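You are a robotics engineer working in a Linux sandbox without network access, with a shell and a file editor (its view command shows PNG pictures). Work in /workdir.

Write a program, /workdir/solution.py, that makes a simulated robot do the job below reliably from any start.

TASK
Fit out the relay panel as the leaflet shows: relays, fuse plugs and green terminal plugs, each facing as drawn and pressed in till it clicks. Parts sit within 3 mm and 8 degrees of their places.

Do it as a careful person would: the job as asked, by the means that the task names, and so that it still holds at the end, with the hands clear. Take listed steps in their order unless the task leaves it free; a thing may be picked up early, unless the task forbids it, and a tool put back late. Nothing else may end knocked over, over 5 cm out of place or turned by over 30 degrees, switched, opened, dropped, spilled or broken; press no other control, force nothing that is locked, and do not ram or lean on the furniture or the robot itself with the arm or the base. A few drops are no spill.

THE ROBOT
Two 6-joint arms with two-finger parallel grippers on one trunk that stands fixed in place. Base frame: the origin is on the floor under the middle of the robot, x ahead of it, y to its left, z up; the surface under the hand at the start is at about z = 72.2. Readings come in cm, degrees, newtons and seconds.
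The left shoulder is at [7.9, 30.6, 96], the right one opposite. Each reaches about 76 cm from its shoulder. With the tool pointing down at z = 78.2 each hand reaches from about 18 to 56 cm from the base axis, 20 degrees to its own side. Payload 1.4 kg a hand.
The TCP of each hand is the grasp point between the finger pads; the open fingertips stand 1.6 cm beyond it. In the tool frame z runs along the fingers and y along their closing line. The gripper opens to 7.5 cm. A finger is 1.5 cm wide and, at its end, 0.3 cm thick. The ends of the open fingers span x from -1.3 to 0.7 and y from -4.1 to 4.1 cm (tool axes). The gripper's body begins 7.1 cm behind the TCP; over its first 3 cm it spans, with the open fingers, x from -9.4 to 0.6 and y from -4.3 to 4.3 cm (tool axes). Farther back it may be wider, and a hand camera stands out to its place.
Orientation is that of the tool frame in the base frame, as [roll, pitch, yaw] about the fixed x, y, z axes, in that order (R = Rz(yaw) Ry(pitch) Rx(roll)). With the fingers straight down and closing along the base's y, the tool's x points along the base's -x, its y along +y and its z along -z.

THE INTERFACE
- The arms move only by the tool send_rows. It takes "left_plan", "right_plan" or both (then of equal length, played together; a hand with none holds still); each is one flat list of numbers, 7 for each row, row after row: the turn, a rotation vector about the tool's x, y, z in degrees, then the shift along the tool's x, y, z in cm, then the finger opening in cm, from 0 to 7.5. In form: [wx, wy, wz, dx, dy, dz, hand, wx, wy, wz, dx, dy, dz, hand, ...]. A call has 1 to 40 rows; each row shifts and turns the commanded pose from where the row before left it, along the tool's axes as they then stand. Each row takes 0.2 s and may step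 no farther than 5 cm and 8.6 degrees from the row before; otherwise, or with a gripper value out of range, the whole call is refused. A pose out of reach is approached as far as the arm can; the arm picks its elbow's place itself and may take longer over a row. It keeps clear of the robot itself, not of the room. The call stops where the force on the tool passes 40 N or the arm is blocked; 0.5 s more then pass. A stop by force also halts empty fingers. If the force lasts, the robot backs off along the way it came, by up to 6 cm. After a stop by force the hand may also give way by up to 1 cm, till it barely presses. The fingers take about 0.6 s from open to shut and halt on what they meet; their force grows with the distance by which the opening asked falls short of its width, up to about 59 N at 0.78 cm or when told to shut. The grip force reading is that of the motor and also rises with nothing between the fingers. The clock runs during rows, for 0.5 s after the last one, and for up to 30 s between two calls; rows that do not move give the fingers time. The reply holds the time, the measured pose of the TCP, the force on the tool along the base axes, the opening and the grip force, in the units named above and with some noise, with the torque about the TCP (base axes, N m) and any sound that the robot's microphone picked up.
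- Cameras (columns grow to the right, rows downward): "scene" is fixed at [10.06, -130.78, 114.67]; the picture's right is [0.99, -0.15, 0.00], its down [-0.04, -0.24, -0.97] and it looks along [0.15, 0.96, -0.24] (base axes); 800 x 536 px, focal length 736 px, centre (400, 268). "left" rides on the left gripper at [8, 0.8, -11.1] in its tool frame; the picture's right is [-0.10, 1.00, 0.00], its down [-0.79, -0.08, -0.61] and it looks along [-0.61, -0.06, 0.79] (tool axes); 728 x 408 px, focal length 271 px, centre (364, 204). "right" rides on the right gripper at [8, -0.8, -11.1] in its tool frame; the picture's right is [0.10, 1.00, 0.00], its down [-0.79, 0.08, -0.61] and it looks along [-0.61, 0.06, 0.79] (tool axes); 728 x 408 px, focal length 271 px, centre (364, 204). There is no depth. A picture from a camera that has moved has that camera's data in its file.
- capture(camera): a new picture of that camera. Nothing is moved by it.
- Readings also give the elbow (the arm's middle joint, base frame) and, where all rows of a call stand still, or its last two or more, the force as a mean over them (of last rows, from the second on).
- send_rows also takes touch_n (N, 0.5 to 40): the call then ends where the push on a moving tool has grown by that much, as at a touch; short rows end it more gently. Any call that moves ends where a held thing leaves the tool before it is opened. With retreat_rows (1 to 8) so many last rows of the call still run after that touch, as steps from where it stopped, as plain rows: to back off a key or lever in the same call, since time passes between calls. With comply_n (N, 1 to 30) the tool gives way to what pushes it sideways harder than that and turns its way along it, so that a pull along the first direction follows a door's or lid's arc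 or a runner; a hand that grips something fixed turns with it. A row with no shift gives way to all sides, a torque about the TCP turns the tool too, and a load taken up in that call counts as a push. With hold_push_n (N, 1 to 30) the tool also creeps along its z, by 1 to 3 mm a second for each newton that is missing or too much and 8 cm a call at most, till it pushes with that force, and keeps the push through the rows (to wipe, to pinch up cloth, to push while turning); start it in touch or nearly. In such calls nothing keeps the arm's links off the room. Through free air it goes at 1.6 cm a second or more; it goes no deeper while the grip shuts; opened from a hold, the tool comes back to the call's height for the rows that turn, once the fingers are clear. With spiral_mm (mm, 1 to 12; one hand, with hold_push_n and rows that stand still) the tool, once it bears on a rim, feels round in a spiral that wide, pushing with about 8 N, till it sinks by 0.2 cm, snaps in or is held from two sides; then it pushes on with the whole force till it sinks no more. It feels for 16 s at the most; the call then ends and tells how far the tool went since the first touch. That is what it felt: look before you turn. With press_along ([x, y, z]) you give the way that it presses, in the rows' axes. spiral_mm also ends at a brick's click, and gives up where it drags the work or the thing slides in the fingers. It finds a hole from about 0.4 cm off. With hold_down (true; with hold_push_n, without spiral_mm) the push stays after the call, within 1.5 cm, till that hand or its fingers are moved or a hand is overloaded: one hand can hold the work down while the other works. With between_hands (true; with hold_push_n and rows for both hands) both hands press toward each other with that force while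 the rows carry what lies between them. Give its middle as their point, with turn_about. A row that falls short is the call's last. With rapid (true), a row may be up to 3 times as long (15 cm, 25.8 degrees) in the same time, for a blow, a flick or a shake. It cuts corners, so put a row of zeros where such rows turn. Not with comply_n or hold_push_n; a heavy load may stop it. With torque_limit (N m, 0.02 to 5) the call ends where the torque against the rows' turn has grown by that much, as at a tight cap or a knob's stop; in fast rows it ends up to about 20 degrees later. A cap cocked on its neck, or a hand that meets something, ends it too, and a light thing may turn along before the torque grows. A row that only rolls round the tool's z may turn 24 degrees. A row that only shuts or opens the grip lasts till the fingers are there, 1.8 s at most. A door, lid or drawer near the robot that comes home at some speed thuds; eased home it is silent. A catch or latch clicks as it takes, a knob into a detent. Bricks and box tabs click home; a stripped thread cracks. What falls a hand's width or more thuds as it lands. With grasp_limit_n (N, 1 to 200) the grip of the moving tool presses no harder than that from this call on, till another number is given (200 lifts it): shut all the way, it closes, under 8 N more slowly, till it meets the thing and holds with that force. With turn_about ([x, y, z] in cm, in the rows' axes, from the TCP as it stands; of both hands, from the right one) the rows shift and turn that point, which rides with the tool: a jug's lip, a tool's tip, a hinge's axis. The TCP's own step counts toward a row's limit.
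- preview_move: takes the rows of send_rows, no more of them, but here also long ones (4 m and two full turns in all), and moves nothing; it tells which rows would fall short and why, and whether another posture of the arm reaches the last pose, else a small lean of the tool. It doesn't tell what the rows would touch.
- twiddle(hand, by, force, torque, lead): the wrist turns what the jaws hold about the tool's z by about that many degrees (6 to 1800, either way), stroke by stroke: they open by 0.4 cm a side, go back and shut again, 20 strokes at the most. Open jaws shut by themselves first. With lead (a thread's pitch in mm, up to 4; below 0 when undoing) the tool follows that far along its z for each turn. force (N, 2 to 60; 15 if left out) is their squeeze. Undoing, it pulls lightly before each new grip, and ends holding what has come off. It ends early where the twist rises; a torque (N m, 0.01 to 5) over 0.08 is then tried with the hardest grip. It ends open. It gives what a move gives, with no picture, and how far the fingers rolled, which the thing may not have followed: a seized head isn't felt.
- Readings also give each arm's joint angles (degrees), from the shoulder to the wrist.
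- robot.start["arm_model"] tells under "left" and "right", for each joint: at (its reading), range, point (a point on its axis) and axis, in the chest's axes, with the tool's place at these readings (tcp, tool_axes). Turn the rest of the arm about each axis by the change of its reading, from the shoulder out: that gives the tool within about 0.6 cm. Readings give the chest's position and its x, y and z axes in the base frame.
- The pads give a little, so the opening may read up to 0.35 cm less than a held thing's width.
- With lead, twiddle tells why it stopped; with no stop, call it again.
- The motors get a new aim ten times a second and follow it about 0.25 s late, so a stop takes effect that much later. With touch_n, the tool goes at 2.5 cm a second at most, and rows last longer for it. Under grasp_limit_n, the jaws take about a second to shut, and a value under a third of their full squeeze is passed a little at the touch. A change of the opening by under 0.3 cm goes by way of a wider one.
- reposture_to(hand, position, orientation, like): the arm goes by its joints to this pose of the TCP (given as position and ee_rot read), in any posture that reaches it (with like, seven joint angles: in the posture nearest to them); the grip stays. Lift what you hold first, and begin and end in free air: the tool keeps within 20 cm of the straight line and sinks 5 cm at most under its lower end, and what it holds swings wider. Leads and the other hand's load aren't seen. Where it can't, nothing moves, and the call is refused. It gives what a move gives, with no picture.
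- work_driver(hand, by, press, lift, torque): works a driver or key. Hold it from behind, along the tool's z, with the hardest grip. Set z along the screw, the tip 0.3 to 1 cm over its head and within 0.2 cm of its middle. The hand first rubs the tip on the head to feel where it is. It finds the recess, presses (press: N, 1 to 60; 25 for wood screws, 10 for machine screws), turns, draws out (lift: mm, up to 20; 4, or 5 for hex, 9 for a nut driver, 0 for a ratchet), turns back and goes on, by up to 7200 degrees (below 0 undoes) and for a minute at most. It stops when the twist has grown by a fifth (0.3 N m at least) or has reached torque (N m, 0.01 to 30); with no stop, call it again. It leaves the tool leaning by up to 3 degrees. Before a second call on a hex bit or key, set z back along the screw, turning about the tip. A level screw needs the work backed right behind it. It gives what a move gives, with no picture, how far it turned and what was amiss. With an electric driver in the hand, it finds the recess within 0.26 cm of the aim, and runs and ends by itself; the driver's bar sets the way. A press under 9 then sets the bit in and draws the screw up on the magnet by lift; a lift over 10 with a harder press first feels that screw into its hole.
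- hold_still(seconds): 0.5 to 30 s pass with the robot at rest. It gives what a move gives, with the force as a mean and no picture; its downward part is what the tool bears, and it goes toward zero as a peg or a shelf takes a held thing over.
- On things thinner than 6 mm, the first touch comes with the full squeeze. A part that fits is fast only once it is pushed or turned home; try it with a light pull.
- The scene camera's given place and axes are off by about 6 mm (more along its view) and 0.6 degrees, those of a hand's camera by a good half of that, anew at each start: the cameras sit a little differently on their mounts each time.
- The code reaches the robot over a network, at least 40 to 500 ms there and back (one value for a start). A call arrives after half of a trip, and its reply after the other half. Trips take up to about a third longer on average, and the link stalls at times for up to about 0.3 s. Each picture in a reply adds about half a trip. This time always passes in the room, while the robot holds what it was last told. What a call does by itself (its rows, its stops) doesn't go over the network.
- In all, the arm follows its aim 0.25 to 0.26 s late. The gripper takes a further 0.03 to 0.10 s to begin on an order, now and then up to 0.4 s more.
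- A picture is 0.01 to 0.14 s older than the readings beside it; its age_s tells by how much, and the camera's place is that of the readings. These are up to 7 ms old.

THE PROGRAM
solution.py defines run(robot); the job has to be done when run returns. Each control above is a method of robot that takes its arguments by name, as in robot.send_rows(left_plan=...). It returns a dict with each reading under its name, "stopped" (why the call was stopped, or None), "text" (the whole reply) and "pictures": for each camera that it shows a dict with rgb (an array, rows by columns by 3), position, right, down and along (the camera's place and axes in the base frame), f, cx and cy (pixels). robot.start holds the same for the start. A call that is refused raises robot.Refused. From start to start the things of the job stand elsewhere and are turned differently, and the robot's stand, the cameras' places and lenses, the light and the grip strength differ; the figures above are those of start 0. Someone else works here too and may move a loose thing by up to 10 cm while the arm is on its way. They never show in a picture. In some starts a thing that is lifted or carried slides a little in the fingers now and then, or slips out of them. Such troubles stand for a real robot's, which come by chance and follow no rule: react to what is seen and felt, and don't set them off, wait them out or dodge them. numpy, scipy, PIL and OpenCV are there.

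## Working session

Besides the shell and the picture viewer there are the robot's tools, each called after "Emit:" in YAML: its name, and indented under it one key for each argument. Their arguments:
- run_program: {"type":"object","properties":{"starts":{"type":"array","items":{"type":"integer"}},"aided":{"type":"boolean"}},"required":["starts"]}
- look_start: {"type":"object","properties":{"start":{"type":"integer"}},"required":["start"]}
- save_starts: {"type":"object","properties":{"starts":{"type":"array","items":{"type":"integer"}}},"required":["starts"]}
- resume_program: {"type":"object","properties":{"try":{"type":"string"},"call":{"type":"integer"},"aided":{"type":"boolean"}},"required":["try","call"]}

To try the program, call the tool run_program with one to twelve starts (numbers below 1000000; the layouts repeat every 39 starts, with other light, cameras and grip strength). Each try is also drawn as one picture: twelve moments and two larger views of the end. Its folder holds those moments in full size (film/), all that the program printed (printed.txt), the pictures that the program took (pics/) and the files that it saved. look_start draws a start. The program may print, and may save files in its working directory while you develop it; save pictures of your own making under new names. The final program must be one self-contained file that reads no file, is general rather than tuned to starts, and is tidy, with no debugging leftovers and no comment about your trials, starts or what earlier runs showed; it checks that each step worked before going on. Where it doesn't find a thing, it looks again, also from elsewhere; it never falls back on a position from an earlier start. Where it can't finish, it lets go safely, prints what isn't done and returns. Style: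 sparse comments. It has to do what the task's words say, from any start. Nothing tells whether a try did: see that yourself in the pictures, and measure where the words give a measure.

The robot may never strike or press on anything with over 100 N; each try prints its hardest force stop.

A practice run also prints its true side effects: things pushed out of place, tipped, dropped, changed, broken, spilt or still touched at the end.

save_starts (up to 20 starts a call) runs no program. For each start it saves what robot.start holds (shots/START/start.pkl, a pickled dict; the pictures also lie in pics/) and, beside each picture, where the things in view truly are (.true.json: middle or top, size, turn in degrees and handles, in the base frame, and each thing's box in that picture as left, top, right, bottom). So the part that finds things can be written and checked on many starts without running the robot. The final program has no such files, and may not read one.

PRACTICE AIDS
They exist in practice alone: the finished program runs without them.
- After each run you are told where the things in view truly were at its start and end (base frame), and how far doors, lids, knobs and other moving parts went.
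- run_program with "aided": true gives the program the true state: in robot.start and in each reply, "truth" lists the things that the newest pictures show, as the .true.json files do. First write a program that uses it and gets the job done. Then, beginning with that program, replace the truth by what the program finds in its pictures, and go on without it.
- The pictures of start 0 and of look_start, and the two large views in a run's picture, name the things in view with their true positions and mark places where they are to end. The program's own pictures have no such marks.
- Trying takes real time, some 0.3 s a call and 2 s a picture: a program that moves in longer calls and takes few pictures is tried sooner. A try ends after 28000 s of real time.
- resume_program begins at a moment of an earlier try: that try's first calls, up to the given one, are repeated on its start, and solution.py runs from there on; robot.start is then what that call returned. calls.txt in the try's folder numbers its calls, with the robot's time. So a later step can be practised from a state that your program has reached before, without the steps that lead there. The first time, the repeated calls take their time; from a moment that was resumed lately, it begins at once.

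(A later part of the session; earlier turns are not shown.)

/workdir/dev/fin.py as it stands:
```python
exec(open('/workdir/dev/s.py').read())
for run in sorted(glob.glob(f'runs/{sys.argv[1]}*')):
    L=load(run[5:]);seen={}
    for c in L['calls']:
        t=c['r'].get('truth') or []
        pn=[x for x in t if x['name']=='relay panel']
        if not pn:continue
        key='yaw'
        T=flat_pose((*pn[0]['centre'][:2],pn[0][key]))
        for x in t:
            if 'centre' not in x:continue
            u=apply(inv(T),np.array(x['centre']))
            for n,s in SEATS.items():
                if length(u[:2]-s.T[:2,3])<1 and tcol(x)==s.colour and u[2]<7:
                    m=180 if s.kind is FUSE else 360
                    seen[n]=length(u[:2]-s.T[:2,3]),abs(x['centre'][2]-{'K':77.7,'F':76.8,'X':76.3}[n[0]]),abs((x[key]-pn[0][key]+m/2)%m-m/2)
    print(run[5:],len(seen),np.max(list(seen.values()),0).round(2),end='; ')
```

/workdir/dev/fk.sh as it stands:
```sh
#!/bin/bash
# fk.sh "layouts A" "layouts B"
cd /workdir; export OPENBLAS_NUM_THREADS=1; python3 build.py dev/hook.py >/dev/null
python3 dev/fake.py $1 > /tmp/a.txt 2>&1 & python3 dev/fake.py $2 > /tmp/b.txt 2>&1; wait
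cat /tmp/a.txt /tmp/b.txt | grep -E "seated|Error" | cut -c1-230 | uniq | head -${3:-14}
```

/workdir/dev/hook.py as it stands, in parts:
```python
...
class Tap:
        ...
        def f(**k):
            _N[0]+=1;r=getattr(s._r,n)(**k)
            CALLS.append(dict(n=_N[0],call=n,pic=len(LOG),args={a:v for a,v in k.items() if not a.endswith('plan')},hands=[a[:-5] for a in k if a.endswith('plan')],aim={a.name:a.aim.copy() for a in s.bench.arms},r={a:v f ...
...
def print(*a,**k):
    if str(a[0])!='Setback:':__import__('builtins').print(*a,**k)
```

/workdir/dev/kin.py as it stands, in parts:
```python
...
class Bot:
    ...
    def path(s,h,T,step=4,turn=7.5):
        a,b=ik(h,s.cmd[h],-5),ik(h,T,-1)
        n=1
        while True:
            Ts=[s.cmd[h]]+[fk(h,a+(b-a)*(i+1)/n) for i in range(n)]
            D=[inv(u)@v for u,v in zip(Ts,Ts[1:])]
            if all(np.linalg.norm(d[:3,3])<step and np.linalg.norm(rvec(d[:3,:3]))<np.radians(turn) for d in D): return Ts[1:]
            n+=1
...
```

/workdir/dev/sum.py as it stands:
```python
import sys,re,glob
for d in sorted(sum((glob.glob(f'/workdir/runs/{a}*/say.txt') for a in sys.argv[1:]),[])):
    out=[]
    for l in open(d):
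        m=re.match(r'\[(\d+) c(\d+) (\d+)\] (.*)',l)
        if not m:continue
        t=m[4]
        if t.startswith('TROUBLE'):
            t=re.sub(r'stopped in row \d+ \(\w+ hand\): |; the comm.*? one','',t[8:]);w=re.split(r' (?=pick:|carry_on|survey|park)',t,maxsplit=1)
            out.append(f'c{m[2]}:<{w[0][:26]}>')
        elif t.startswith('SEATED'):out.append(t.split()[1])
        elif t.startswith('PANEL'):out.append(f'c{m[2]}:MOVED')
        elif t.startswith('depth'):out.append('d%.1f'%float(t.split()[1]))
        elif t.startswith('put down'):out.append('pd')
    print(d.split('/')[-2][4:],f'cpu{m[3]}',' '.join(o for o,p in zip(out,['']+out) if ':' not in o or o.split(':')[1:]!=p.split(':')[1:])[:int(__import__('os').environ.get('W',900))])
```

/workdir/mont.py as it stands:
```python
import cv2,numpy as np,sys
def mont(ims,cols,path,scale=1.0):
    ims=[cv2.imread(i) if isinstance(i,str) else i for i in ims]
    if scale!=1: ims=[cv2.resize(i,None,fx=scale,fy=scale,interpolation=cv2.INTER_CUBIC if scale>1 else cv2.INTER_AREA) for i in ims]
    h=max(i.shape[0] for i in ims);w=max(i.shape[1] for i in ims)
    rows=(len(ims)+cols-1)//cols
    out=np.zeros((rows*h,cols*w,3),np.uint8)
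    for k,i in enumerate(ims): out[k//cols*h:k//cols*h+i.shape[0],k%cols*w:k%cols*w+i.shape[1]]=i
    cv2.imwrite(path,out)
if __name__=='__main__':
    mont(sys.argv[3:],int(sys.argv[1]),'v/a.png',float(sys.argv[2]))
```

```bash
cd /workdir && sed -n 80,121p dev/fake.py | cut -c1-220 | grep -n -E "def |imwrite|environ"; grep -E "c2(2[5-9]|3[0-4]) " /tmp/fake25.txt | cut -c1-130|tail -5; for f in runs/02[478]*/say.txt; do grep -E " meet | offered " $f; done | awk '/meet/{sub(/.*\] \[-?[01]\./,""); m=$0; next} {print}' | grep -o "snug [0-9.]*" | sort | head -12 | tr '\n' ' '
```

```text
2:        def poly(P,col):
8:        def cube(T,b,col):
32:        im=cv2.GaussianBlur(cv2.resize(im,(728,408),interpolation=cv2.INTER_AREA),(0,0),.5);s.last=im;cv2.imwrite(f'{s.npic-1}.jpg',im[:,:,::-1])
42:        cv2.imwrite('/workdir/v/f.png',r.last[:,:,::-1])
[70 c225 43] meet [33.2  -5.19 84.52] [-0. -1. -0.] [-0.52  0.   -0.86]
[71 c227 44] held red   0.86 [ 0.02 -0.   -0.02] [0. 0. 0.] 2.9
[72 c230 44] offered red  snug 0.15 [ 0.03  0.12 -0.14]
[73 c232 44] offered red  snug 0.00 [-0.    0.12 -0.19]
[73 c234 44] TROUBLE the other hand does not see the part well carry_on hand_over:2045
snug 0.48 snug 0.50 snug 0.54 snug 0.55 snug 0.56 snug 0.58 snug 0.58 snug 0.59 snug 0.59 snug 0.59 snug 0.60 snug 0.60 
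```

```bash
cd /workdir && export OPENBLAS_NUM_THREADS=1; d=$(dirname $(ls -t /tmp/*/92.jpg /tmp/*/*/92.jpg 2>/dev/null | head -1)); grep -n chdir dev/fake.py | cut -c1-200; ls -d /tmp/f*/ | head; python3 - <<'E'
import cv2,glob,sys
sys.path[:0]=['/workdir']
from mont import mont
fs=[glob.glob(f'/tmp/f*[a-z]{n}/{i}.jpg') for n,i in ((25,72),(1,91))]
print(fs)
mont([cv2.imread(f[0]) for f in fs],2,'/workdir/v/a.png')
E
```

```text
114:    import os,io,contextlib;os.chdir('/tmp');code=compile(open('/workdir/solution.py').read(),'/workdir/solution.py','exec')
116:        os.makedirs(f'/tmp/fk/{n}/tmp',exist_ok=True);os.chdir(f'/tmp/fk/{n}/tmp');[os.remove(f) for f in glob.glob('*')]
/tmp/fk/
[[], []]dirname: missing operand
Try 'dirname --help' for more information.
Traceback (most recent call last):
  File "<stdin>", line 6, in <module>
IndexError: list index out of range
```

View /workdir/v/a.png

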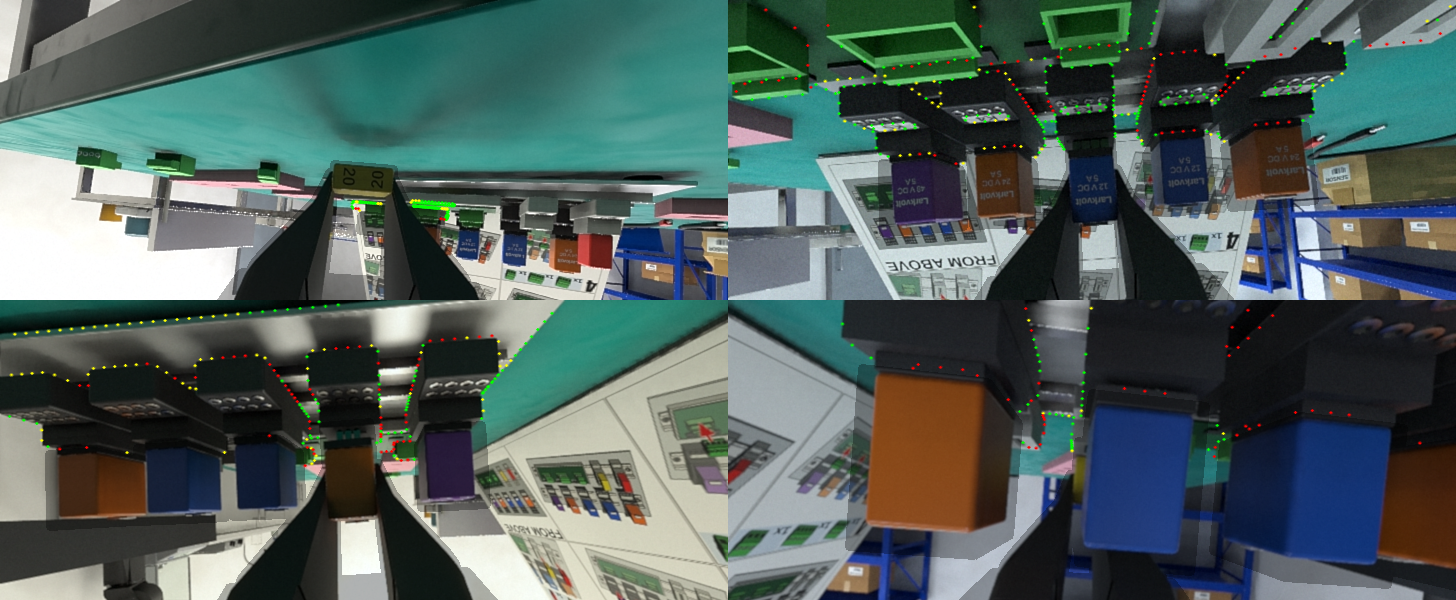

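```bash
cd /workdir && python3 - <<'E'
import cv2,glob,sys
sys.path[:0]=['/workdir']
from mont import mont
mont([cv2.imread(f'/tmp/fk/{n}/tmp/{i}.jpg')[:300,160:560] for n,i in ((25,72),(25,73),(1,91))],3,'/workdir/v/b.png')
E
```

```text
(no output)
```

View /workdir/v/b.png

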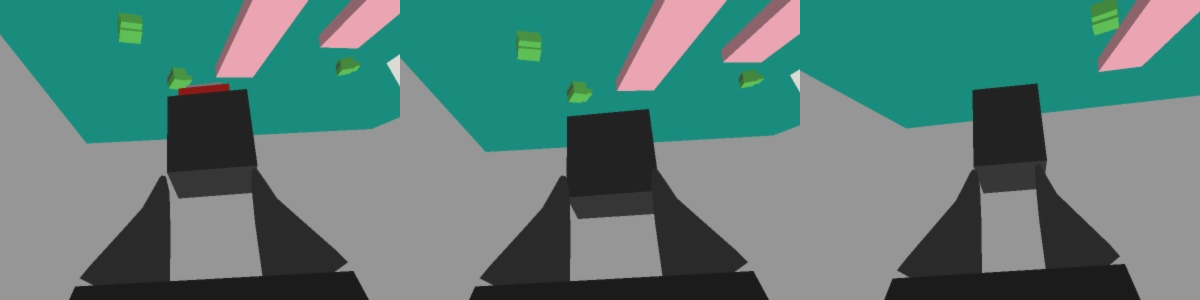

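```bash
cd /workdir && sed -n 96,110p dev/fake.py | cut -c1-260; sed -n 1,40p src/g_space.py
```

```text
        D=[((0 if p['T'][2,3]<74.6 and length((p['T'][:3,3]-C[:3,3])[:2])>length((s.panel[:3,3]-C[:3,3])[:2]) else 9,-length(p['T'][:3,3]-C[:3,3])),p) for p in s.parts]+[((round(b[0,2]/.8),far(s.panel,b)) if b[1,2]-b[0,2]>.05 else (round(b[0,2]/.8)-.5,0),(b,m)
        poly(apply(s.sheet@SHEET,[(-21,0,0),(21,0,0),(21,29.7,0),(-21,29.7,0)]),(220,218,212))
        for _,p in sorted(D,key=lambda d:d[0]):
            if isinstance(p,tuple):cube(s.panel,p[0],MC[p[1]]);continue
            k=p['k'];e=apply(inv(p['T']),C[:3,3]);b0=k.boxes[0]
            for i in sorted(range(len(k.boxes)),key=lambda i:0 if i==0 else (1 if (((k.boxes[i,0]>b0[1]-.02)&(e>b0[1]))|((k.boxes[i,1]<b0[0]+.02)&(e<b0[0]))).any() else -i)):
                m=k.materials[i];c=np.array(RGB[p['c']]);cube(p['T'],k.boxes[i],c if m==BODY else c*.8+45 if m==PRINT else MC[m])
        for h in sorted(SIDES,key=lambda h:h==camera):
            t=s.tool(h);e=apply(inv(t),C[:3,3])
            for rim in finger_rims(s.w[h]):
                if h==camera and any(h in p['by'] for p in s.parts):rim=np.vstack([rim[4:],rim[-1]*(1,0,1)+rim[4]*Y])
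                elif h!=camera and e[1]/rim[4,1]<1:continue
                poly(apply(t,rim),(42,42,42))
            cube(t,[(-7.4,-s.w[h]/2-2.3,-11),(.7,s.w[h]/2+2.3,-5.4)],(55,55,55))
        im[335*K:,250*K:480*K]=45
# ---------------------------------------------------------------- keeping clear

class Obstacles:
    """Boxes, each given as (pose, [low corner, high corner])."""

    def __init__(self, items):
        self.items = items
        self.poses = np.array([T @ pose(p=np.mean(bounds, 0)) for T, bounds in items])
        self.halves = np.array([np.ptp(bounds, axis=0) / 2 for _, bounds in items])

    def distances(self, points, which=slice(None)):
        excess = np.abs(apply(inv(self.poses[which]), points)) - self.halves[which, None]
        return length(np.maximum(excess, 0)) + np.minimum(excess.max(-1), 0)

    def gap(self, balls, enough=4.0):
        middle = balls[:, :3].mean(0)
        reach = (length(balls[:, :3] - middle) + balls[:, 3]).max() + enough
        near = self.distances(middle[None])[:, 0] < reach
        return (self.distances(balls[:, :3], near) - balls[:, 3]).min(initial=enough)


def balls_at(points, radius):
    return np.c_[points, np.broadcast_to(radius, len(points))]


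def moved(T, balls):
    return np.c_[apply(T, balls[:, :3]), balls[:, 3]]


def finger_points():
    points = []
    for z in (1.6, 1.1, 0.6, 0, -0.7, -1.5, -2.4, -3.4, -4.4):
        back, thickness = -0.55 - 0.92 * (1.6 - z), np.interp(-z, (-1.6, 1.3, 5.1), (0.25, 0.75, 2.3))
        points.append(grid(np.linspace(back, 0.65, int((0.65 - back) / (0.75 - 0.12 * z)) + 2), (0, thickness), (z,)))
    points = np.vstack(points)
    return balls_at(points, 0.05 * (1.6 - points[:, 2]))


FINGER = finger_points()
STAND = Obstacles([(np.eye(4), [(-30, -46.5, -14), (12.3, 46.5, -6.5)])])
```

```bash
cd /workdir && sed -i 's/^            cube(t,\[(-7.4,/            if h==camera:cube(t,[(-7.4,/' dev/fake.py && dev/fk.sh "25" "1"; cp solution.py dev/sol_029.py
```

```text
25 seated 10 clock 571 cpu 57 trouble {} hits []
1 seated 10 clock 657 cpu 62 trouble {} hits [('panel', -0.7, 53), ('table', -0.9, 53), ('panel', -0.6, 54)]
```

```bash
cd /workdir && grep -E "^\[5[0-4] " /tmp/fake1.txt | grep -v held | cut -c1-120; sed -n 68,76p dev/fake.py | cut -c1-200
```

```text
[50 c155 28] sight [ 0.04  0.02 -0.06 -0.    0.02  5.6 ] [ 0.01 -0.02 -0.  ]
[50 c156 28] ck plug in K2
[51 c157 29] sight [ 0.08 -0.01 -0.07 -0.    0.01  2.4 ] [ 0.01 -0.01  0.  ]
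[52 c159 29] sight [ 0.05 -0.02  0.    0.    0.17  0.28] [ 0.01 -0.    0.  ]
[52 c159 29] touch [-0.01 -0.   -0.45] 
[52 c160 29] press 14 [0 0 0]  [62.51  8.86 69.87]
[52 c161 29] press 19 [0 0 0]  [62.19  8.98 69.51]
[53 c163 30] sight [-7.52  2.43 -0.09 -1.09 -3.19 -6.  ] [-0.    0.01 -0.  ]
[53 c163 30] depth 0.8
[54 c165 30] sight [-7.48  2.4  -0.05 -1.09 -3.2  -4.  ] [-0.    0.01 -0.  ]
[54 c165 30] TROUBLE the part is not over its seat carry_on plug_in:2183 press_home
[54 c166 30] next [   4.  1000.     7.3]
            if not s.step(h,nudged(s.cmd[h],np.r_[np.radians(r[:3]),r[3:6]])):return s.reply(**{'out of reach':1})
            for p in s.parts:
              if h in p['by'] and not p['seated']:
                for st in sum(leaflet_steps(),[]):
                  for f in symmetries(p['k']):
                    G=s.panel@st.T@f;D=inv(G)@p['T'];tip=apply(D,-FOOT*Z)
                    if st.kind is p['k'] and st.colour==p['c'] and length(tip[:2])<.55 and tip[2]<-.15 and angle_between(G,p['T'])<8:
                        s.q[h]=s.m[h].joints(G@inv(p['by'][h]));p['T']=G;p['seated']=True;s.clock+=4;H=dict(heard='snap')
        return s.reply(**H)
```

Emit:
run_program:
  starts: [47,49,50,51,55,57,59,62,65,68,70,71]
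  aided: true

```text
start 47: the program ran to its end; ended at 826 s after 445 calls; force stops 0; side effects: none; picture: runs/029_start47/film.png
truly, at the start (base frame, cm): relay panel middle [45.4, 2.3, 74.2], turned -4.0 degrees; orange relay middle [29.7, 15.1, 74.4], turned 90.0 degrees; blue relay middle [32.3, 42.9, 75.1], turned -64.0 degrees; blue relay middle [60.7, -14.3, 74.4], turned 151.0 degrees; orange relay middle [48.0, 35.0, 74.4], turned 87.0 degrees; purple relay middle [50.0, 20.9, 74.4], turned 132.0 degrees; red fuse plug middle [31.2, -24.0, 72.8], turned 92.0 degrees; yellow fuse plug middle [52.1, -12.9, 72.8], turned 163.0 degrees; three way terminal plug middle [35.7, -13.5, 73.0], turned 82.0 degrees; five way terminal plug middle [33.3, -35.5, 73.0], turned -90.0 degrees; four way terminal plug middle [50.9, -36.5, 73.0], turned -143.0 degrees; plug strip middle [42.5, -24.5, 72.9], turned -90.0 degrees; relay strip middle [36.8, 33.6, 72.9], turned -64.0 degrees; fuse strip middle [53.5, -21.5, 72.9], turned -90.0 degrees; leaflet middle [76.9, -2.5, 85.5], turned -98.0 degrees
truly, at the end (base frame, cm): relay panel middle [45.4, 2.3, 74.2], turned -4.0 degrees; orange relay middle [50.1, 6.0, 77.7], turned -4.0 degrees; blue relay middle [41.2, 6.6, 77.7], turned -3.0 degrees; blue relay middle [45.6, 6.3, 77.7], turned -3.0 degrees; purple relay middle [54.7, 5.7, 77.7], turned -4.0 degrees; red fuse plug middle [36.0, -1.3, 76.8], turned -3.0 degrees; yellow fuse plug middle [39.8, -1.5, 76.8], turned -4.0 degrees; three way terminal plug middle [44.5, -2.1, 76.3], turned -3.0 degrees; five way terminal plug middle [48.8, -2.4, 76.3], turned -3.0 degrees; four way terminal plug middle [53.4, -2.7, 76.3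], turned -3.0 degrees; relay strip middle [30.3, 34.9, 72.9], turned -127.0 degrees; plug strip middle [42.5, -24.5, 72.9], turned -90.0 degrees; fuse strip middle [53.5, -21.5, 72.9], turned -90.0 degrees
All parts have clicked in.

start 49: the program ran to its end; ended at 880 s after 467 calls; force stops 0; side effects: none; picture: runs/029_start49/film.png
truly, at the start (base frame, cm): relay panel middle [46.0, -10.6, 74.2], turned -98.0 degrees; orange relay middle [52.0, 25.8, 74.4], turned 101.0 degrees; blue relay middle [41.9, 33.3, 75.1], turned -91.0 degrees; blue relay middle [27.0, -2.7, 74.4], turned 109.0 degrees; orange relay middle [24.6, 9.0, 74.4], turned 20.0 degrees; purple relay middle [50.9, 8.0, 74.4], turned -30.0 degrees; red fuse plug middle [34.0, -46.2, 72.8], turned 170.0 degrees; yellow fuse plug middle [28.1, -13.0, 72.8], turned 72.0 degrees; three way terminal plug middle [44.4, -38.4, 73.0], turned 167.0 degrees; five way terminal plug middle [31.1, -29.2, 73.0], turned 19.0 degrees; four way terminal plug middle [65.2, -38.7, 73.0], turned 45.0 degrees; plug strip middle [37.5, -34.5, 72.9], turned -90.0 degrees; relay strip middle [41.7, 22.9, 72.9], turned -91.0 degrees; fuse strip middle [48.5, -31.5, 72.9], turned -90.0 degrees
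truly, at the end (base frame, cm): relay panel middle [46.0, -10.6, 74.2], turned -98.0 degrees; orange relay middle [51.2, -2.2, 77.7], turned -98.0 degrees; blue relay middle [50.5, -6.7, 77.7], turned -98.0 degrees; blue relay middle [49.9, -11.1, 77.7], turned -98.0 degrees; orange relay middle [49.3, -15.6, 77.7], turned -98.0 degrees; purple relay middle [48.7, -20.0, 77.7], turned -98.0 degrees; red fuse plug middle [43.2, -0.9, 76.8], turned 83.0 degrees; yellow fuse plug middle [42.6, -4.6, 76.8], turned 81.0 degrees; three way terminal plug middle [41.6, -9.3, 76.3], turned -98.0 degrees; five way terminal plug middle [41.0, -13.6, 76.3], turned -98.0 degrees; four way terminal plug middle [40.4, -18.2, 76.3], turned -99.0 degrees; plug strip middle [37.5, -34.5, 72.9], turned -90.0 degrees; fuse strip middle [48.5, -31.5, 72.9], turned -90.0 degrees; relay strip middle [41.7, 22.9, 72.9], turned -91.0 degrees
All parts have clicked in.

start 50: the program ran to its end; ended at 761 s after 412 calls; force stops 0; side effects: none; picture: runs/029_start50/film.png
truly, at the start (base frame, cm): relay panel middle [46.4, -0.4, 74.2], turned -96.0 degrees; orange relay middle [27.5, 18.4, 74.4], turned 139.0 degrees; blue relay middle [43.4, 44.3, 75.1], turned -91.0 degrees; blue relay middle [44.1, 16.7, 74.4], turned 172.0 degrees; orange relay middle [51.2, 30.0, 74.4], turned 66.0 degrees; purple relay middle [60.8, 36.0, 74.4], turned -52.0 degrees; red fuse plug middle [51.4, -35.8, 72.8], turned -25.0 degrees; yellow fuse plug middle [55.0, -25.9, 72.8], turned 47.0 degrees; three way terminal plug middle [33.1, -17.6, 73.0], turned 48.0 degrees; five way terminal plug middle [29.8, -2.7, 73.0], turned -120.0 degrees; four way terminal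 plug middle [26.5, -19.3, 73.0], turned -95.0 degrees; plug strip middle [37.5, -24.5, 72.9], turned -90.0 degrees; fuse strip middle [48.5, -21.5, 72.9], turned -90.0 degrees; relay strip middle [43.2, 33.9, 72.9], turned -91.0 degrees; leaflet middle [70.0, -7.9, 85.5], turned -95.0 degrees
truly, at the end (base frame, cm): relay panel middle [46.4, -0.4, 74.2], turned -96.0 degrees; orange relay middle [51.4, 8.2, 77.7], turned -96.0 degrees; blue relay middle [50.4, -0.7, 77.7], turned -96.0 degrees; blue relay middle [50.9, 3.7, 77.7], turned -97.0 degrees; orange relay middle [49.9, -5.2, 77.7], turned -96.0 degrees; purple relay middle [49.4, -9.8, 77.7], turned -95.0 degrees; red fuse plug middle [43.2, 9.2, 76.8], turned 84.0 degrees; yellow fuse plug middle [42.9, 5.5, 76.8], turned 84.0 degrees; three way terminal plug middle [42.0, 0.7, 76.3], turned -96.0 degrees; five way terminal plug middle [41.6, -3.6, 76.3], turned -96.0 degrees; four way terminal plug middle [41.1, -8.1, 76.3], turned -96.0 degrees; plug strip middle [37.5, -24.5, 72.9], turned -90.0 degrees; relay strip middle [43.2, 33.9, 72.9], turned -91.0 degrees; fuse strip middle [48.5, -21.5, 72.9], turned -90.0 degrees
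All parts have clicked in.

start 51: the program ran to its end; ended at 1003 s after 495 calls; force stops 0; side effects: none; picture: runs/029_start51/film.png
truly, at the start (base frame, cm): relay panel middle [49.5, -3.0, 74.2], turned 90.0 degrees; orange relay middle [36.2, -10.2, 74.4], turned -113.0 degrees; blue relay middle [44.6, 39.5, 75.1], turned -85.0 degrees; blue relay middle [55.8, 15.7, 74.4], turned 77.0 degrees; orange relay middle [62.0, 24.6, 74.4], turned -154.0 degrees; purple relay middle [34.3, 1.9, 74.4], turned -35.0 degrees; red fuse plug middle [35.3, -37.2, 72.8], turned 48.0 degrees; yellow fuse plug middle [30.8, -12.4, 72.8], turned -103.0 degrees; three way terminal plug middle [29.7, -2.4, 73.0], turned -106.0 degrees; five way terminal plug middle [48.9, -18.2, 73.0], turned 144.0 degrees; four way terminal plug middle [58.0, -27.2, 73.0], turned -54.0 degrees; plug strip middle [42.5, -29.5, 72.9], turned -90.0 degrees; relay strip middle [45.5, 29.1, 72.9], turned -85.0 degrees; fuse strip middle [53.5, -26.5, 72.9], turned -90.0 degrees; leaflet middle [72.7, -7.6, 85.5], turned -92.0 degrees
truly, at the end (base frame, cm): relay panel middle [49.5, -3.0, 74.2], turned 90.0 degrees; orange relay middle [45.5, -12.0, 77.7], turned 90.0 degrees; blue relay middle [45.5, -7.5, 77.7], turned 90.0 degrees; blue relay middle [45.5, -3.0, 77.7], turned 90.0 degrees; orange relay middle [45.5, 1.5, 77.7], turned 90.0 degrees; purple relay middle [45.5, 5.9, 77.7], turned 90.0 degrees; red fuse plug middle [53.7, -12.2, 76.8], turned 90.0 degrees; yellow fuse plug middle [53.8, -8.4, 76.8], turned 91.0 degrees; three way terminal plug middle [54.0, -3.6, 76.3], turned 90.0 degrees; five way terminal plug middle [54.0, 0.7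, 76.3], turned 91.0 degrees; four way terminal plug middle [54.0, 5.3, 76.3], turned 90.0 degrees; plug strip middle [42.5, -29.5, 72.9], turned -90.0 degrees; relay strip middle [45.5, 29.0, 72.9], turned -85.0 degrees; fuse strip middle [53.4, -26.5, 72.9], turned -90.0 degrees
All parts have clicked in.

start 55: the program ran to its end; ended at 798 s after 439 calls; force stops 0; side effects: none; picture: runs/029_start55/film.png
truly, at the start (base frame, cm): relay panel middle [48.1, 2.2, 74.2], turned 91.0 degrees; orange relay middle [58.8, 19.8, 74.4], turned 112.0 degrees; blue relay middle [52.0, 41.9, 75.1], turned -90.0 degrees; blue relay middle [37.0, 19.0, 74.4], turned -119.0 degrees; orange relay middle [43.0, 28.4, 74.4], turned -109.0 degrees; purple relay middle [43.3, 36.5, 74.4], turned -18.0 degrees; red fuse plug middle [54.8, -31.8, 72.8], turned -166.0 degrees; yellow fuse plug middle [42.6, -38.1, 72.8], turned 55.0 degrees; three way terminal plug middle [64.6, -32.2, 73.0], turned -111.0 degrees; five way terminal plug middle [35.2, -15.7, 73.0], turned -23.0 degrees; four way terminal plug middle [42.9, -24.7, 73.0], turned 46.0 degrees; plug strip middle [47.5, -24.5, 72.9], turned -90.0 degrees; relay strip middle [52.0, 31.5, 72.9], turned -90.0 degrees; fuse strip middle [58.5, -21.5, 72.9], turned -90.0 degrees
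truly, at the end (base frame, cm): relay panel middle [48.1, 2.2, 74.2], turned 91.0 degrees; orange relay middle [44.0, 6.7, 77.7], turned 91.0 degrees; blue relay middle [44.1, 2.2, 77.7], turned 91.0 degrees; blue relay middle [44.1, -2.4, 77.7], turned 90.0 degrees; orange relay middle [44.2, -6.8, 77.7], turned 90.0 degrees; purple relay middle [44.0, 11.2, 77.7], turned 91.0 degrees; red fuse plug middle [52.4, -7.0, 76.8], turned 90.0 degrees; yellow fuse plug middle [52.4, -3.2, 76.8], turned 91.0 degrees; three way terminal plug middle [52.5, 1.6, 76.3], turned 91.0 degrees; five way terminal plug middle [52.5, 5.9, 76.3], turned 91.0 degrees; four way terminal plug middle [52.5, 10.5, 76.3], turned 91.0 degrees; plug strip middle [47.5, -24.5, 72.9], turned -90.0 degrees; relay strip middle [52.0, 31.5, 72.9], turned -90.0 degrees; fuse strip middle [58.5, -21.5, 72.9], turned -90.0 degrees
All parts have clicked in.

start 57: the program ran to its end; ended at 1090 s after 594 calls; force stops 0; side effects: none; picture: runs/029_start57/film.png
truly, at the start (base frame, cm): relay panel middle [46.4, 8.1, 74.2], turned 91.0 degrees; orange relay middle [29.4, -3.2, 74.4], turned -129.0 degrees; blue relay middle [46.4, 47.5, 75.1], turned -99.0 degrees; blue relay middle [57.6, 42.0, 74.4], turned 12.0 degrees; orange relay middle [27.5, 11.8, 74.4], turned -114.0 degrees; purple relay middle [25.3, 32.9, 74.4], turned 55.0 degrees; red fuse plug middle [31.8, 5.0, 72.8], turned 173.0 degrees; yellow fuse plug middle [55.0, -11.7, 72.8], turned 55.0 degrees; three way terminal plug middle [35.5, -33.6, 73.0], turned -9.0 degrees; five way terminal plug middle [42.7, -34.2, 73.0], turned 73.0 degrees; four way terminal plug middle [32.9, -2.9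, 73.0], turned -86.0 degrees; plug strip middle [37.5, -19.5, 72.9], turned -90.0 degrees; relay strip middle [44.8, 37.2, 72.9], turned -99.0 degrees; fuse strip middle [48.5, -16.5, 72.9], turned -90.0 degrees
truly, at the end (base frame, cm): relay panel middle [43.7, 9.6, 74.2], turned 87.0 degrees; orange relay middle [39.3, 0.7, 77.7], turned 88.0 degrees; blue relay middle [39.7, 9.7, 77.7], turned 87.0 degrees; blue relay middle [39.5, 5.3, 77.7], turned 88.0 degrees; orange relay middle [39.9, 14.2, 77.7], turned 87.0 degrees; purple relay middle [40.2, 18.8, 77.7], turned 87.0 degrees; red fuse plug middle [47.5, 0.2, 76.8], turned 88.0 degrees; yellow fuse plug middle [47.7, 4.0, 76.9], turned 87.0 degrees; three way terminal plug middle [48.1, 8.8, 76.3], turned 87.0 degrees; five way terminal plug middle [48.4, 13.1, 76.3], turned 87.0 degrees; four way terminal plug middle [48.6, 17.7, 76.3], turned 87.0 degrees; relay strip middle [44.8, 37.2, 72.9], turned -99.0 degrees; plug strip middle [37.5, -19.5, 72.9], turned -90.0 degrees; fuse strip middle [48.5, -16.5, 72.9], turned -90.0 degrees
All parts have clicked in.

start 59: the program ran to its end; ended at 755 s after 432 calls; force stops 0; side effects: none; picture: runs/029_start59/film.png
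truly, at the start (base frame, cm): relay panel middle [51.7, -3.2, 74.2], turned -87.0 degrees; orange relay middle [60.8, 16.1, 74.4], turned -121.0 degrees; blue relay middle [49.3, 41.5, 75.1], turned -94.0 degrees; blue relay middle [32.6, -2.9, 74.4], turned -51.0 degrees; orange relay middle [60.7, 23.1, 74.4], turned -117.0 degrees; purple relay middle [37.4, 24.3, 74.4], turned 1.0 degrees; red fuse plug middle [32.4, -9.6, 72.8], turned -75.0 degrees; yellow fuse plug middle [48.9, -22.8, 72.8], turned 85.0 degrees; three way terminal plug middle [59.3, -29.2, 73.0], turned 160.0 degrees; five way terminal plug middle [34.4, 10.7, 73.0], turned -135.0 degrees; four way terminal plug middle [33.9, -16.1, 73.0], turned 45.0 degrees; plug strip middle [42.5, -29.5, 72.9], turned -90.0 degrees; relay strip middle [48.6, 31.1, 72.9], turned -94.0 degrees; fuse strip middle [53.5, -26.5, 72.9], turned -90.0 degrees; leaflet middle [73.6, -15.3, 85.5], turned -86.0 degrees
truly, at the end (base frame, cm): relay panel middle [51.6, -3.2, 74.2], turned -87.0 degrees; orange relay middle [55.1, 6.0, 77.7], turned -87.0 degrees; blue relay middle [55.4, 1.5, 77.7], turned -88.0 degrees; blue relay middle [55.6, -3.1, 77.7], turned -86.0 degrees; orange relay middle [55.8, -7.5, 77.7], turned -86.0 degrees; purple relay middle [56.0, -12.0, 77.7], turned -88.0 degrees; red fuse plug middle [47.0, 5.7, 76.8], turned 93.0 degrees; yellow fuse plug middle [47.2, 1.9, 76.8], turned 94.0 degrees; three way terminal plug middle [47.1, -2.9, 76.3], turned -87.0 degrees; five way terminal plug middle [47.4, -7.2, 76.3], turned -87.0 degrees; four way terminal plug middle [47.6, -11.8, 76.3], turned -87.0 degrees; plug strip middle [42.5, -29.5, 72.9], turned -90.0 degrees; relay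 strip middle [48.6, 31.2, 72.9], turned -94.0 degrees; fuse strip middle [53.7, -26.5, 72.9], turned -91.0 degrees
All parts have clicked in.

start 62: the program ran to its end; ended at 773 s after 446 calls; force stops 0; side effects: none; picture: runs/029_start62/film.png
truly, at the start (base frame, cm): relay panel middle [41.5, 3.2, 74.2], turned -170.0 degrees; orange relay middle [31.3, 23.0, 74.4], turned 77.0 degrees; blue relay middle [46.8, 47.9, 75.1], turned -88.0 degrees; blue relay middle [29.8, 41.7, 74.4], turned 70.0 degrees; orange relay middle [47.3, 18.8, 74.4], turned 11.0 degrees; purple relay middle [54.6, 32.3, 74.4], turned 110.0 degrees; red fuse plug middle [61.7, -23.1, 72.8], turned 153.0 degrees; yellow fuse plug middle [30.0, -17.5, 72.8], turned 46.0 degrees; three way terminal plug middle [36.0, -8.9, 73.0], turned 178.0 degrees; five way terminal plug middle [46.7, -34.3, 73.0], turned 21.0 degrees; four way terminal plug middle [34.2, -21.1, 73.0], turned -105.0 degrees; plug strip middle [42.5, -19.5, 72.9], turned -90.0 degrees; relay strip middle [47.1, 37.5, 72.9], turned -88.0 degrees; fuse strip middle [53.5, -16.5, 72.9], turned -90.0 degrees
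truly, at the end (base frame, cm): relay panel middle [41.5, 3.2, 74.2], turned -170.0 degrees; orange relay middle [51.1, 0.8, 77.7], turned -170.0 degrees; blue relay middle [42.3, -0.7, 77.7], turned -170.0 degrees; blue relay middle [46.7, 0.1, 77.7], turned -171.0 degrees; orange relay middle [37.8, -1.5, 77.7], turned -170.0 degrees; purple relay middle [33.4, -2.3, 77.7], turned -169.0 degrees; red fuse plug middle [49.9, 8.9, 76.8], turned 11.0 degrees; yellow fuse plug middle [46.1, 8.3, 76.8], turned 10.0 degrees; three way terminal plug middle [41.3, 7.7, 76.3], turned -170.0 degrees; five way terminal plug middle [37.1, 7.0, 76.3], turned -170.0 degrees; four way terminal plug middle [32.6, 6.2, 76.3], turned -170.0 degrees; relay strip middle [47.1, 37.5, 72.9], turned -88.0 degrees; plug strip middle [42.5, -19.5, 72.9], turned -90.0 degrees; fuse strip middle [53.5, -16.5, 72.9], turned -90.0 degrees
All parts have clicked in.

start 65: the program ran to its end; ended at 837 s after 465 calls; force stops 0; side effects: none; picture: runs/029_start65/film.png
truly, at the start (base frame, cm): relay panel middle [48.3, 12.7, 74.2], turned -88.0 degrees; orange relay middle [31.3, 24.4, 74.4], turned 175.0 degrees; blue relay middle [47.0, 51.9, 75.1], turned -90.0 degrees; blue relay middle [38.0, 32.8, 74.4], turned -65.0 degrees; orange relay middle [57.3, 37.2, 74.4], turned 111.0 degrees; purple relay middle [31.4, 16.5, 74.4], turned 96.0 degrees; red fuse plug middle [58.7, -5.1, 72.8], turned -1.0 degrees; yellow fuse plug middle [55.9, -23.7, 72.8], turned 14.0 degrees; three way terminal plug middle [62.7, -24.8, 73.0], turned 151.0 degrees; five way terminal plug middle [30.4, -3.2, 73.0], turned 123.0 degrees; four way terminal plug middle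 [33.8, -18.8, 73.0], turned -37.0 degrees; relay strip middle [47.0, 41.5, 72.9], turned -90.0 degrees; plug strip middle [42.5, -14.5, 72.9], turned -90.0 degrees
truly, at the end (base frame, cm): relay panel middle [48.3, 12.7, 74.2], turned -88.0 degrees; orange relay middle [51.9, 21.8, 77.7], turned -87.0 degrees; blue relay middle [52.2, 12.8, 77.7], turned -88.0 degrees; blue relay middle [52.1, 17.4, 77.7], turned -88.0 degrees; orange relay middle [52.5, 8.3, 77.7], turned -89.0 degrees; purple relay middle [52.7, 3.8, 77.7], turned -88.0 degrees; red fuse plug middle [43.7, 21.7, 76.8], turned 92.0 degrees; yellow fuse plug middle [43.8, 17.9, 76.8], turned 93.0 degrees; three way terminal plug middle [43.8, 13.1, 76.3], turned -88.0 degrees; five way terminal plug middle [44.0, 8.8, 76.3], turned -89.0 degrees; four way terminal plug middle [44.2, 4.2, 76.3], turned -88.0 degrees; relay strip middle [47.0, 41.5, 72.9], turned -90.0 degrees; plug strip middle [42.5, -14.5, 72.9], turned -90.0 degrees
All parts have clicked in.

start 68: the program ran to its end; ended at 727 s after 432 calls; force stops 0; side effects: none; picture: runs/029_start68/film.png
truly, at the start (base frame, cm): relay panel middle [41.9, -0.1, 74.2], turned -173.0 degrees; orange relay middle [54.3, 13.8, 74.4], turned -117.0 degrees; blue relay middle [37.1, 41.9, 75.1], turned -109.0 degrees; blue relay middle [56.3, 32.8, 74.4], turned 104.0 degrees; orange relay middle [43.6, 27.2, 74.4], turned 26.0 degrees; purple relay middle [51.7, 18.7, 74.4], turned -37.0 degrees; red fuse plug middle [63.8, -28.7, 72.8], turned -7.0 degrees; yellow fuse plug middle [53.6, -30.9, 72.8], turned -172.0 degrees; three way terminal plug middle [29.4, -26.7, 73.0], turned 139.0 degrees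; five way terminal plug middle [29.1, -36.3, 73.0], turned -102.0 degrees; four way terminal plug middle [45.0, -12.2, 73.0], turned -120.0 degrees; plug strip middle [37.5, -24.5, 72.9], turned -90.0 degrees; relay strip middle [33.7, 32.1, 72.9], turned -109.0 degrees; fuse strip middle [48.5, -21.5, 72.9], turned -90.0 degrees; leaflet middle [68.7, 0.8, 85.5], turned -91.0 degrees
truly, at the end (base frame, cm): relay panel middle [41.9, -0.1, 74.2], turned -173.0 degrees; orange relay middle [37.9, -4.6, 77.7], turned -173.0 degrees; blue relay middle [42.4, -4.0, 77.7], turned -173.0 degrees; blue relay middle [46.9, -3.6, 77.7], turned -173.0 degrees; orange relay middle [51.3, -3.0, 77.7], turned -173.0 degrees; purple relay middle [33.5, -5.1, 77.7], turned -173.0 degrees; red fuse plug middle [50.6, 5.1, 76.8], turned 6.0 degrees; yellow fuse plug middle [46.8, 4.7, 76.8], turned 8.0 degrees; three way terminal plug middle [42.0, 4.4, 76.3], turned -173.0 degrees; five way terminal plug middle [37.7, 3.9, 76.3], turned -173.0 degrees; four way terminal plug middle [33.2, 3.4, 76.3], turned -173.0 degrees; relay strip middle [33.7, 32.1, 72.9], turned -109.0 degrees; plug strip middle [37.5, -24.5, 72.9], turned -90.0 degrees; fuse strip middle [48.5, -21.5, 72.9], turned -90.0 degrees
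All parts have clicked in.

start 70: the program ran to its end; ended at 716 s after 396 calls; force stops 0; side effects: none; picture: runs/029_start70/film.png
truly, at the start (base frame, cm): relay panel middle [45.5, 13.4, 74.2], turned -95.0 degrees; orange relay middle [32.5, 18.2, 74.4], turned 176.0 degrees; blue relay middle [40.7, 53.4, 75.1], turned -96.0 degrees; blue relay middle [24.2, 17.9, 74.4], turned -103.0 degrees; orange relay middle [25.5, 39.5, 74.4], turned -100.0 degrees; purple relay middle [46.6, 33.6, 74.4], turned 24.0 degrees; red fuse plug middle [32.5, 12.0, 72.8], turned 172.0 degrees; yellow fuse plug middle [24.5, -12.8, 72.8], turned -119.0 degrees; three way terminal plug middle [30.2, -19.4, 73.0], turned 162.0 degrees; five way terminal plug middle [32.0, 4.1, 73.0], turned -167.0 degrees; four way terminal plug middle [26.4, 4.7, 73.0], turned -134.0 degrees; relay strip middle [39.6, 43.0, 72.9], turned -96.0 degrees; plug strip middle [37.5, -14.5, 72.9], turned -90.0 degrees; fuse strip middle [48.5, -11.5, 72.9], turned -90.0 degrees
truly, at the end (base frame, cm): relay panel middle [45.5, 13.4, 74.2], turned -95.0 degrees; orange relay middle [50.2, 22.1, 77.7], turned -95.0 degrees; blue relay middle [49.5, 13.0, 77.7], turned -94.0 degrees; blue relay middle [49.8, 17.6, 77.7], turned -94.0 degrees; orange relay middle [49.1, 8.6, 77.8], turned -94.0 degrees; purple relay middle [48.7, 4.1, 77.7], turned -94.0 degrees; red fuse plug middle [42.0, 22.9, 76.8], turned 85.0 degrees; yellow fuse plug middle [41.7, 19.1, 76.8], turned 85.0 degrees; three way terminal plug middle [41.0, 14.3, 76.3], turned -94.0 degrees; five way terminal plug middle [40.7, 10.1, 76.3], turned -95.0 degrees; four way terminal plug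 middle [40.3, 5.5, 76.3], turned -94.0 degrees; relay strip middle [39.6, 43.0, 72.9], turned -96.0 degrees; plug strip middle [37.5, -14.5, 72.9], turned -90.0 degrees; fuse strip middle [48.5, -11.5, 72.9], turned -90.0 degrees
All parts have clicked in.

start 71: the program ran to its end; ended at 762 s after 456 calls; force stops 0; side effects: none; picture: runs/029_start71/film.png
truly, at the start (base frame, cm): relay panel middle [39.7, 5.9, 74.2], turned -166.0 degrees; orange relay middle [36.4, 22.4, 74.4], turned 170.0 degrees; blue relay middle [43.0, 51.4, 75.1], turned -91.0 degrees; blue relay middle [53.4, 25.7, 74.4], turned 44.0 degrees; orange relay middle [32.3, 29.4, 74.4], turned -106.0 degrees; purple relay middle [47.0, 20.9, 74.4], turned 171.0 degrees; red fuse plug middle [30.3, -25.1, 72.8], turned -40.0 degrees; yellow fuse plug middle [26.7, -16.0, 72.8], turned 146.0 degrees; three way terminal plug middle [59.5, -17.1, 73.0], turned 175.0 degrees; five way terminal plug middle [26.9, -30.4, 73.0], turned 80.0 degrees; four way terminal plug middle [56.7, -8.9, 73.0], turned 121.0 degrees; plug strip middle [37.5, -19.5, 72.9], turned -90.0 degrees; fuse strip middle [48.5, -16.5, 72.9], turned -90.0 degrees; relay strip middle [42.9, 41.0, 72.9], turned -91.0 degrees; leaflet middle [70.2, 8.4, 85.5], turned -88.0 degrees; banana plug middle [69.9, 37.4, 72.6], turned -175.0 degrees
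truly, at the end (base frame, cm): relay panel middle [39.7, 5.9, 74.2], turned -166.0 degrees; orange relay middle [36.4, 0.9, 77.7], turned -166.0 degrees; blue relay middle [45.1, 3.1, 77.7], turned -166.0 degrees; blue relay middle [40.8, 2.0, 77.7], turned -166.0 degrees; orange relay middle [49.4, 4.1, 77.7], turned -166.0 degrees; purple relay middle [32.0, -0.1, 77.7], turned -166.0 degrees; red fuse plug middle [47.7, 12.1, 76.8], turned 14.0 degrees; yellow fuse plug middle [44.0, 11.3, 76.8], turned 15.0 degrees; three way terminal plug middle [39.2, 10.4, 76.3], turned -166.0 degrees; five way terminal plug middle [35.1, 9.4, 76.3], turned -166.0 degrees; four way terminal plug middle [30.6, 8.3, 76.3], turned -166.0 degrees; relay strip middle [42.9, 40.9, 72.9], turned -91.0 degrees; plug strip middle [37.5, -19.5, 72.9], turned -90.0 degrees; fuse strip middle [48.5, -16.5, 72.9], turned -90.0 degrees
All parts have clicked in.
```

```bash
cd /workdir && export OPENBLAS_NUM_THREADS=1 && python3 dev/sum.py 029 | cut -c1-220 | head -80; python3 dev/fin.py 029 | cut -c1-250 | head -40
```

```text
start47 cpu117 K1 K4 pd K2 K5 pd K3 F1 F2 X2 pd X1 X3
start49 cpu103 pd K4 pd K3 K1 K5 K2 F2 F1 X2 c354:<it does not lie as it seem> pd X3 X1
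start50 cpu74 K1 K2 K4 K3 K5 pd F2 pd F1 X2 X3 X1
start51 cpu116 K1 d0.0 K5 K3 pd K2 pd K4 pd F2 pd F1 X1 pd X2 X3
start55 cpu90 K4 K1 K3 pd K5 K2 F1 F2 X2 pd X3 pd X1
start57 cpu191 c68:<it does not lie as it seem> c80:MOVED K5 pd K2 K4 K3 c177:<the part is no longer ther> c188:MOVED d0.1 K1 c253:MOVED F2 c285:MOVED F1 c310:<the part is no longer ther> c355:MOVED X1 pd c398:MOVED pd c
start59 cpu107 K1 K4 K3 K5 K2 F1 c263:<out of reach> F2 X3 X2 X1
start62 cpu89 K4 K3 K5 K1 pd K2 pd F2 F1 c295:<it does not lie as it seem> c300:<the part is no longer ther> X2 X1 X3
start65 cpu88 K1 pd K5 K2 pd d0.2 K4 K3 c225:<it does not lie as it seem> F2 c272:<it does not look like the > F1 X2 X3 pd X1
start68 cpu88 K4 K2 pd K1 K3 K5 F2 F1 X3 pd X1 c388:<the part is no longer ther> X2
start70 cpu80 K1 K2 K3 K5 K4 F1 F2 X2 X3 pd X1
start71 cpu92 K4 K1 K5 pd K3 K2 F1 F2 pd X2 pd X3 X1
029_start47 10 [0.09 0.   1.  ]; 029_start49 10 [0.09 0.   1.  ]; 029_start50 10 [0.14 0.   1.  ]; 029_start51 10 [0.1 0.  1. ]; 029_start55 10 [0.14 0.   1.  ]; 029_start57 10 [0.14 0.1  1.  ]; 029_start59 10 [0.12 0.   1.  ]; 029_start62 10 [0.11 0
```

```bash
cd /workdir && cat dev/tr.py; cat dev/lg.sh; ls runs | tail -14
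```

```text
import sys,pickle
L=pickle.load(open(f'/workdir/runs/{sys.argv[1]}/log.pkl','rb'));a,b=int(sys.argv[2]),int(sys.argv[3]);last={}
for c in L['calls']:
    if a<=c['n']<=b:
        o=[]
        for t in c['r'].get('truth') or []:
            if any(k in t['name'] for k in sys.argv[4:]):
                key=t['name'],tuple(t['centre']),t['yaw'],t['tilt']
                if last.get(key,-99)<c['n']-60:o.append(f"{t['name'][:8]} {t['centre']} y{t['yaw']:.0f} t{t['tilt']}")
                last[key]=c['n']
        if o:print(c['n'],*o,end='; ')
#!/bin/bash
# lg.sh RUN from to [pattern]
awk -v a=$2 -v b=$3 '{c=substr($2,2)+0; if(c>=a&&c<=b)print}' /workdir/runs/$1/say.txt | grep -E "${4:-.}" | sed 's/^\[\([0-9]*\) c\([0-9]*\) [0-9]*\]/\1 c\2/; s/  */ /g; s/\[ /[/g; s/; the commanded pose is now the measured one//' | cut -c1-${W:-120}
028_start75
028_start92
029_start47
029_start49
029_start50
029_start51
029_start55
029_start57
029_start59
029_start62
029_start65
029_start68
029_start70
029_start71
```

```bash
cd /workdir && export OPENBLAS_NUM_THREADS=1; python3 dev/fin.py 029; echo; python3 dev/tr.py 029_start47 0 1000 strip | cut -c1-1500; echo; cat runs/029_start47/printed.txt | tail -20 | cut -c1-300; ls runs/029_start47
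```

```text
029_start47 10 [0.09 0.   1.  ]; 029_start49 10 [0.09 0.   1.  ]; 029_start50 10 [0.14 0.   1.  ]; 029_start51 10 [0.1 0.  1. ]; 029_start55 10 [0.14 0.   1.  ]; 029_start57 10 [0.14 0.1  1.  ]; 029_start59 10 [0.12 0.   1.  ]; 029_start62 10 [0.11 0.   1.  ]; 029_start65 10 [0.12 0.   1.  ]; 029_start68 10 [0.12 0.   1.  ]; 029_start70 10 [0.12 0.1  1.  ]; 029_start71 10 [0.13 0.   1.  ]; 
1 plug str [42.5, -24.5, 72.9] y-90 t0 relay st [36.8, 33.6, 72.9] y-64 t0 fuse str [53.5, -21.5, 72.9] y-90 t0; 111 relay st [36.6, 33.6, 72.9] y-66 t0; 112 relay st [36.4, 33.8, 74.5] y-67 t7; 114 relay st [30.3, 34.9, 72.9] y-127 t0; 

All parts have clicked in.
calls.txt
ck102.pkl
ck120.pkl
ck132.pkl
ck142.pkl
ck155.pkl
ck167.pkl
ck186.pkl
ck202.pkl
ck212.pkl
ck224.pkl
ck244.pkl
ck254.pkl
ck267.pkl
ck287.pkl
ck297.pkl
ck313.pkl
ck334.pkl
ck342.pkl
ck361.pkl
ck372.pkl
ck392.pkl
ck400.pkl
ck415.pkl
ck435.pkl
ck54.pkl
ck67.pkl
ck79.pkl
ck94.pkl
film
film.png
log.pkl
pics
printed.txt
say.txt
solution.py
```

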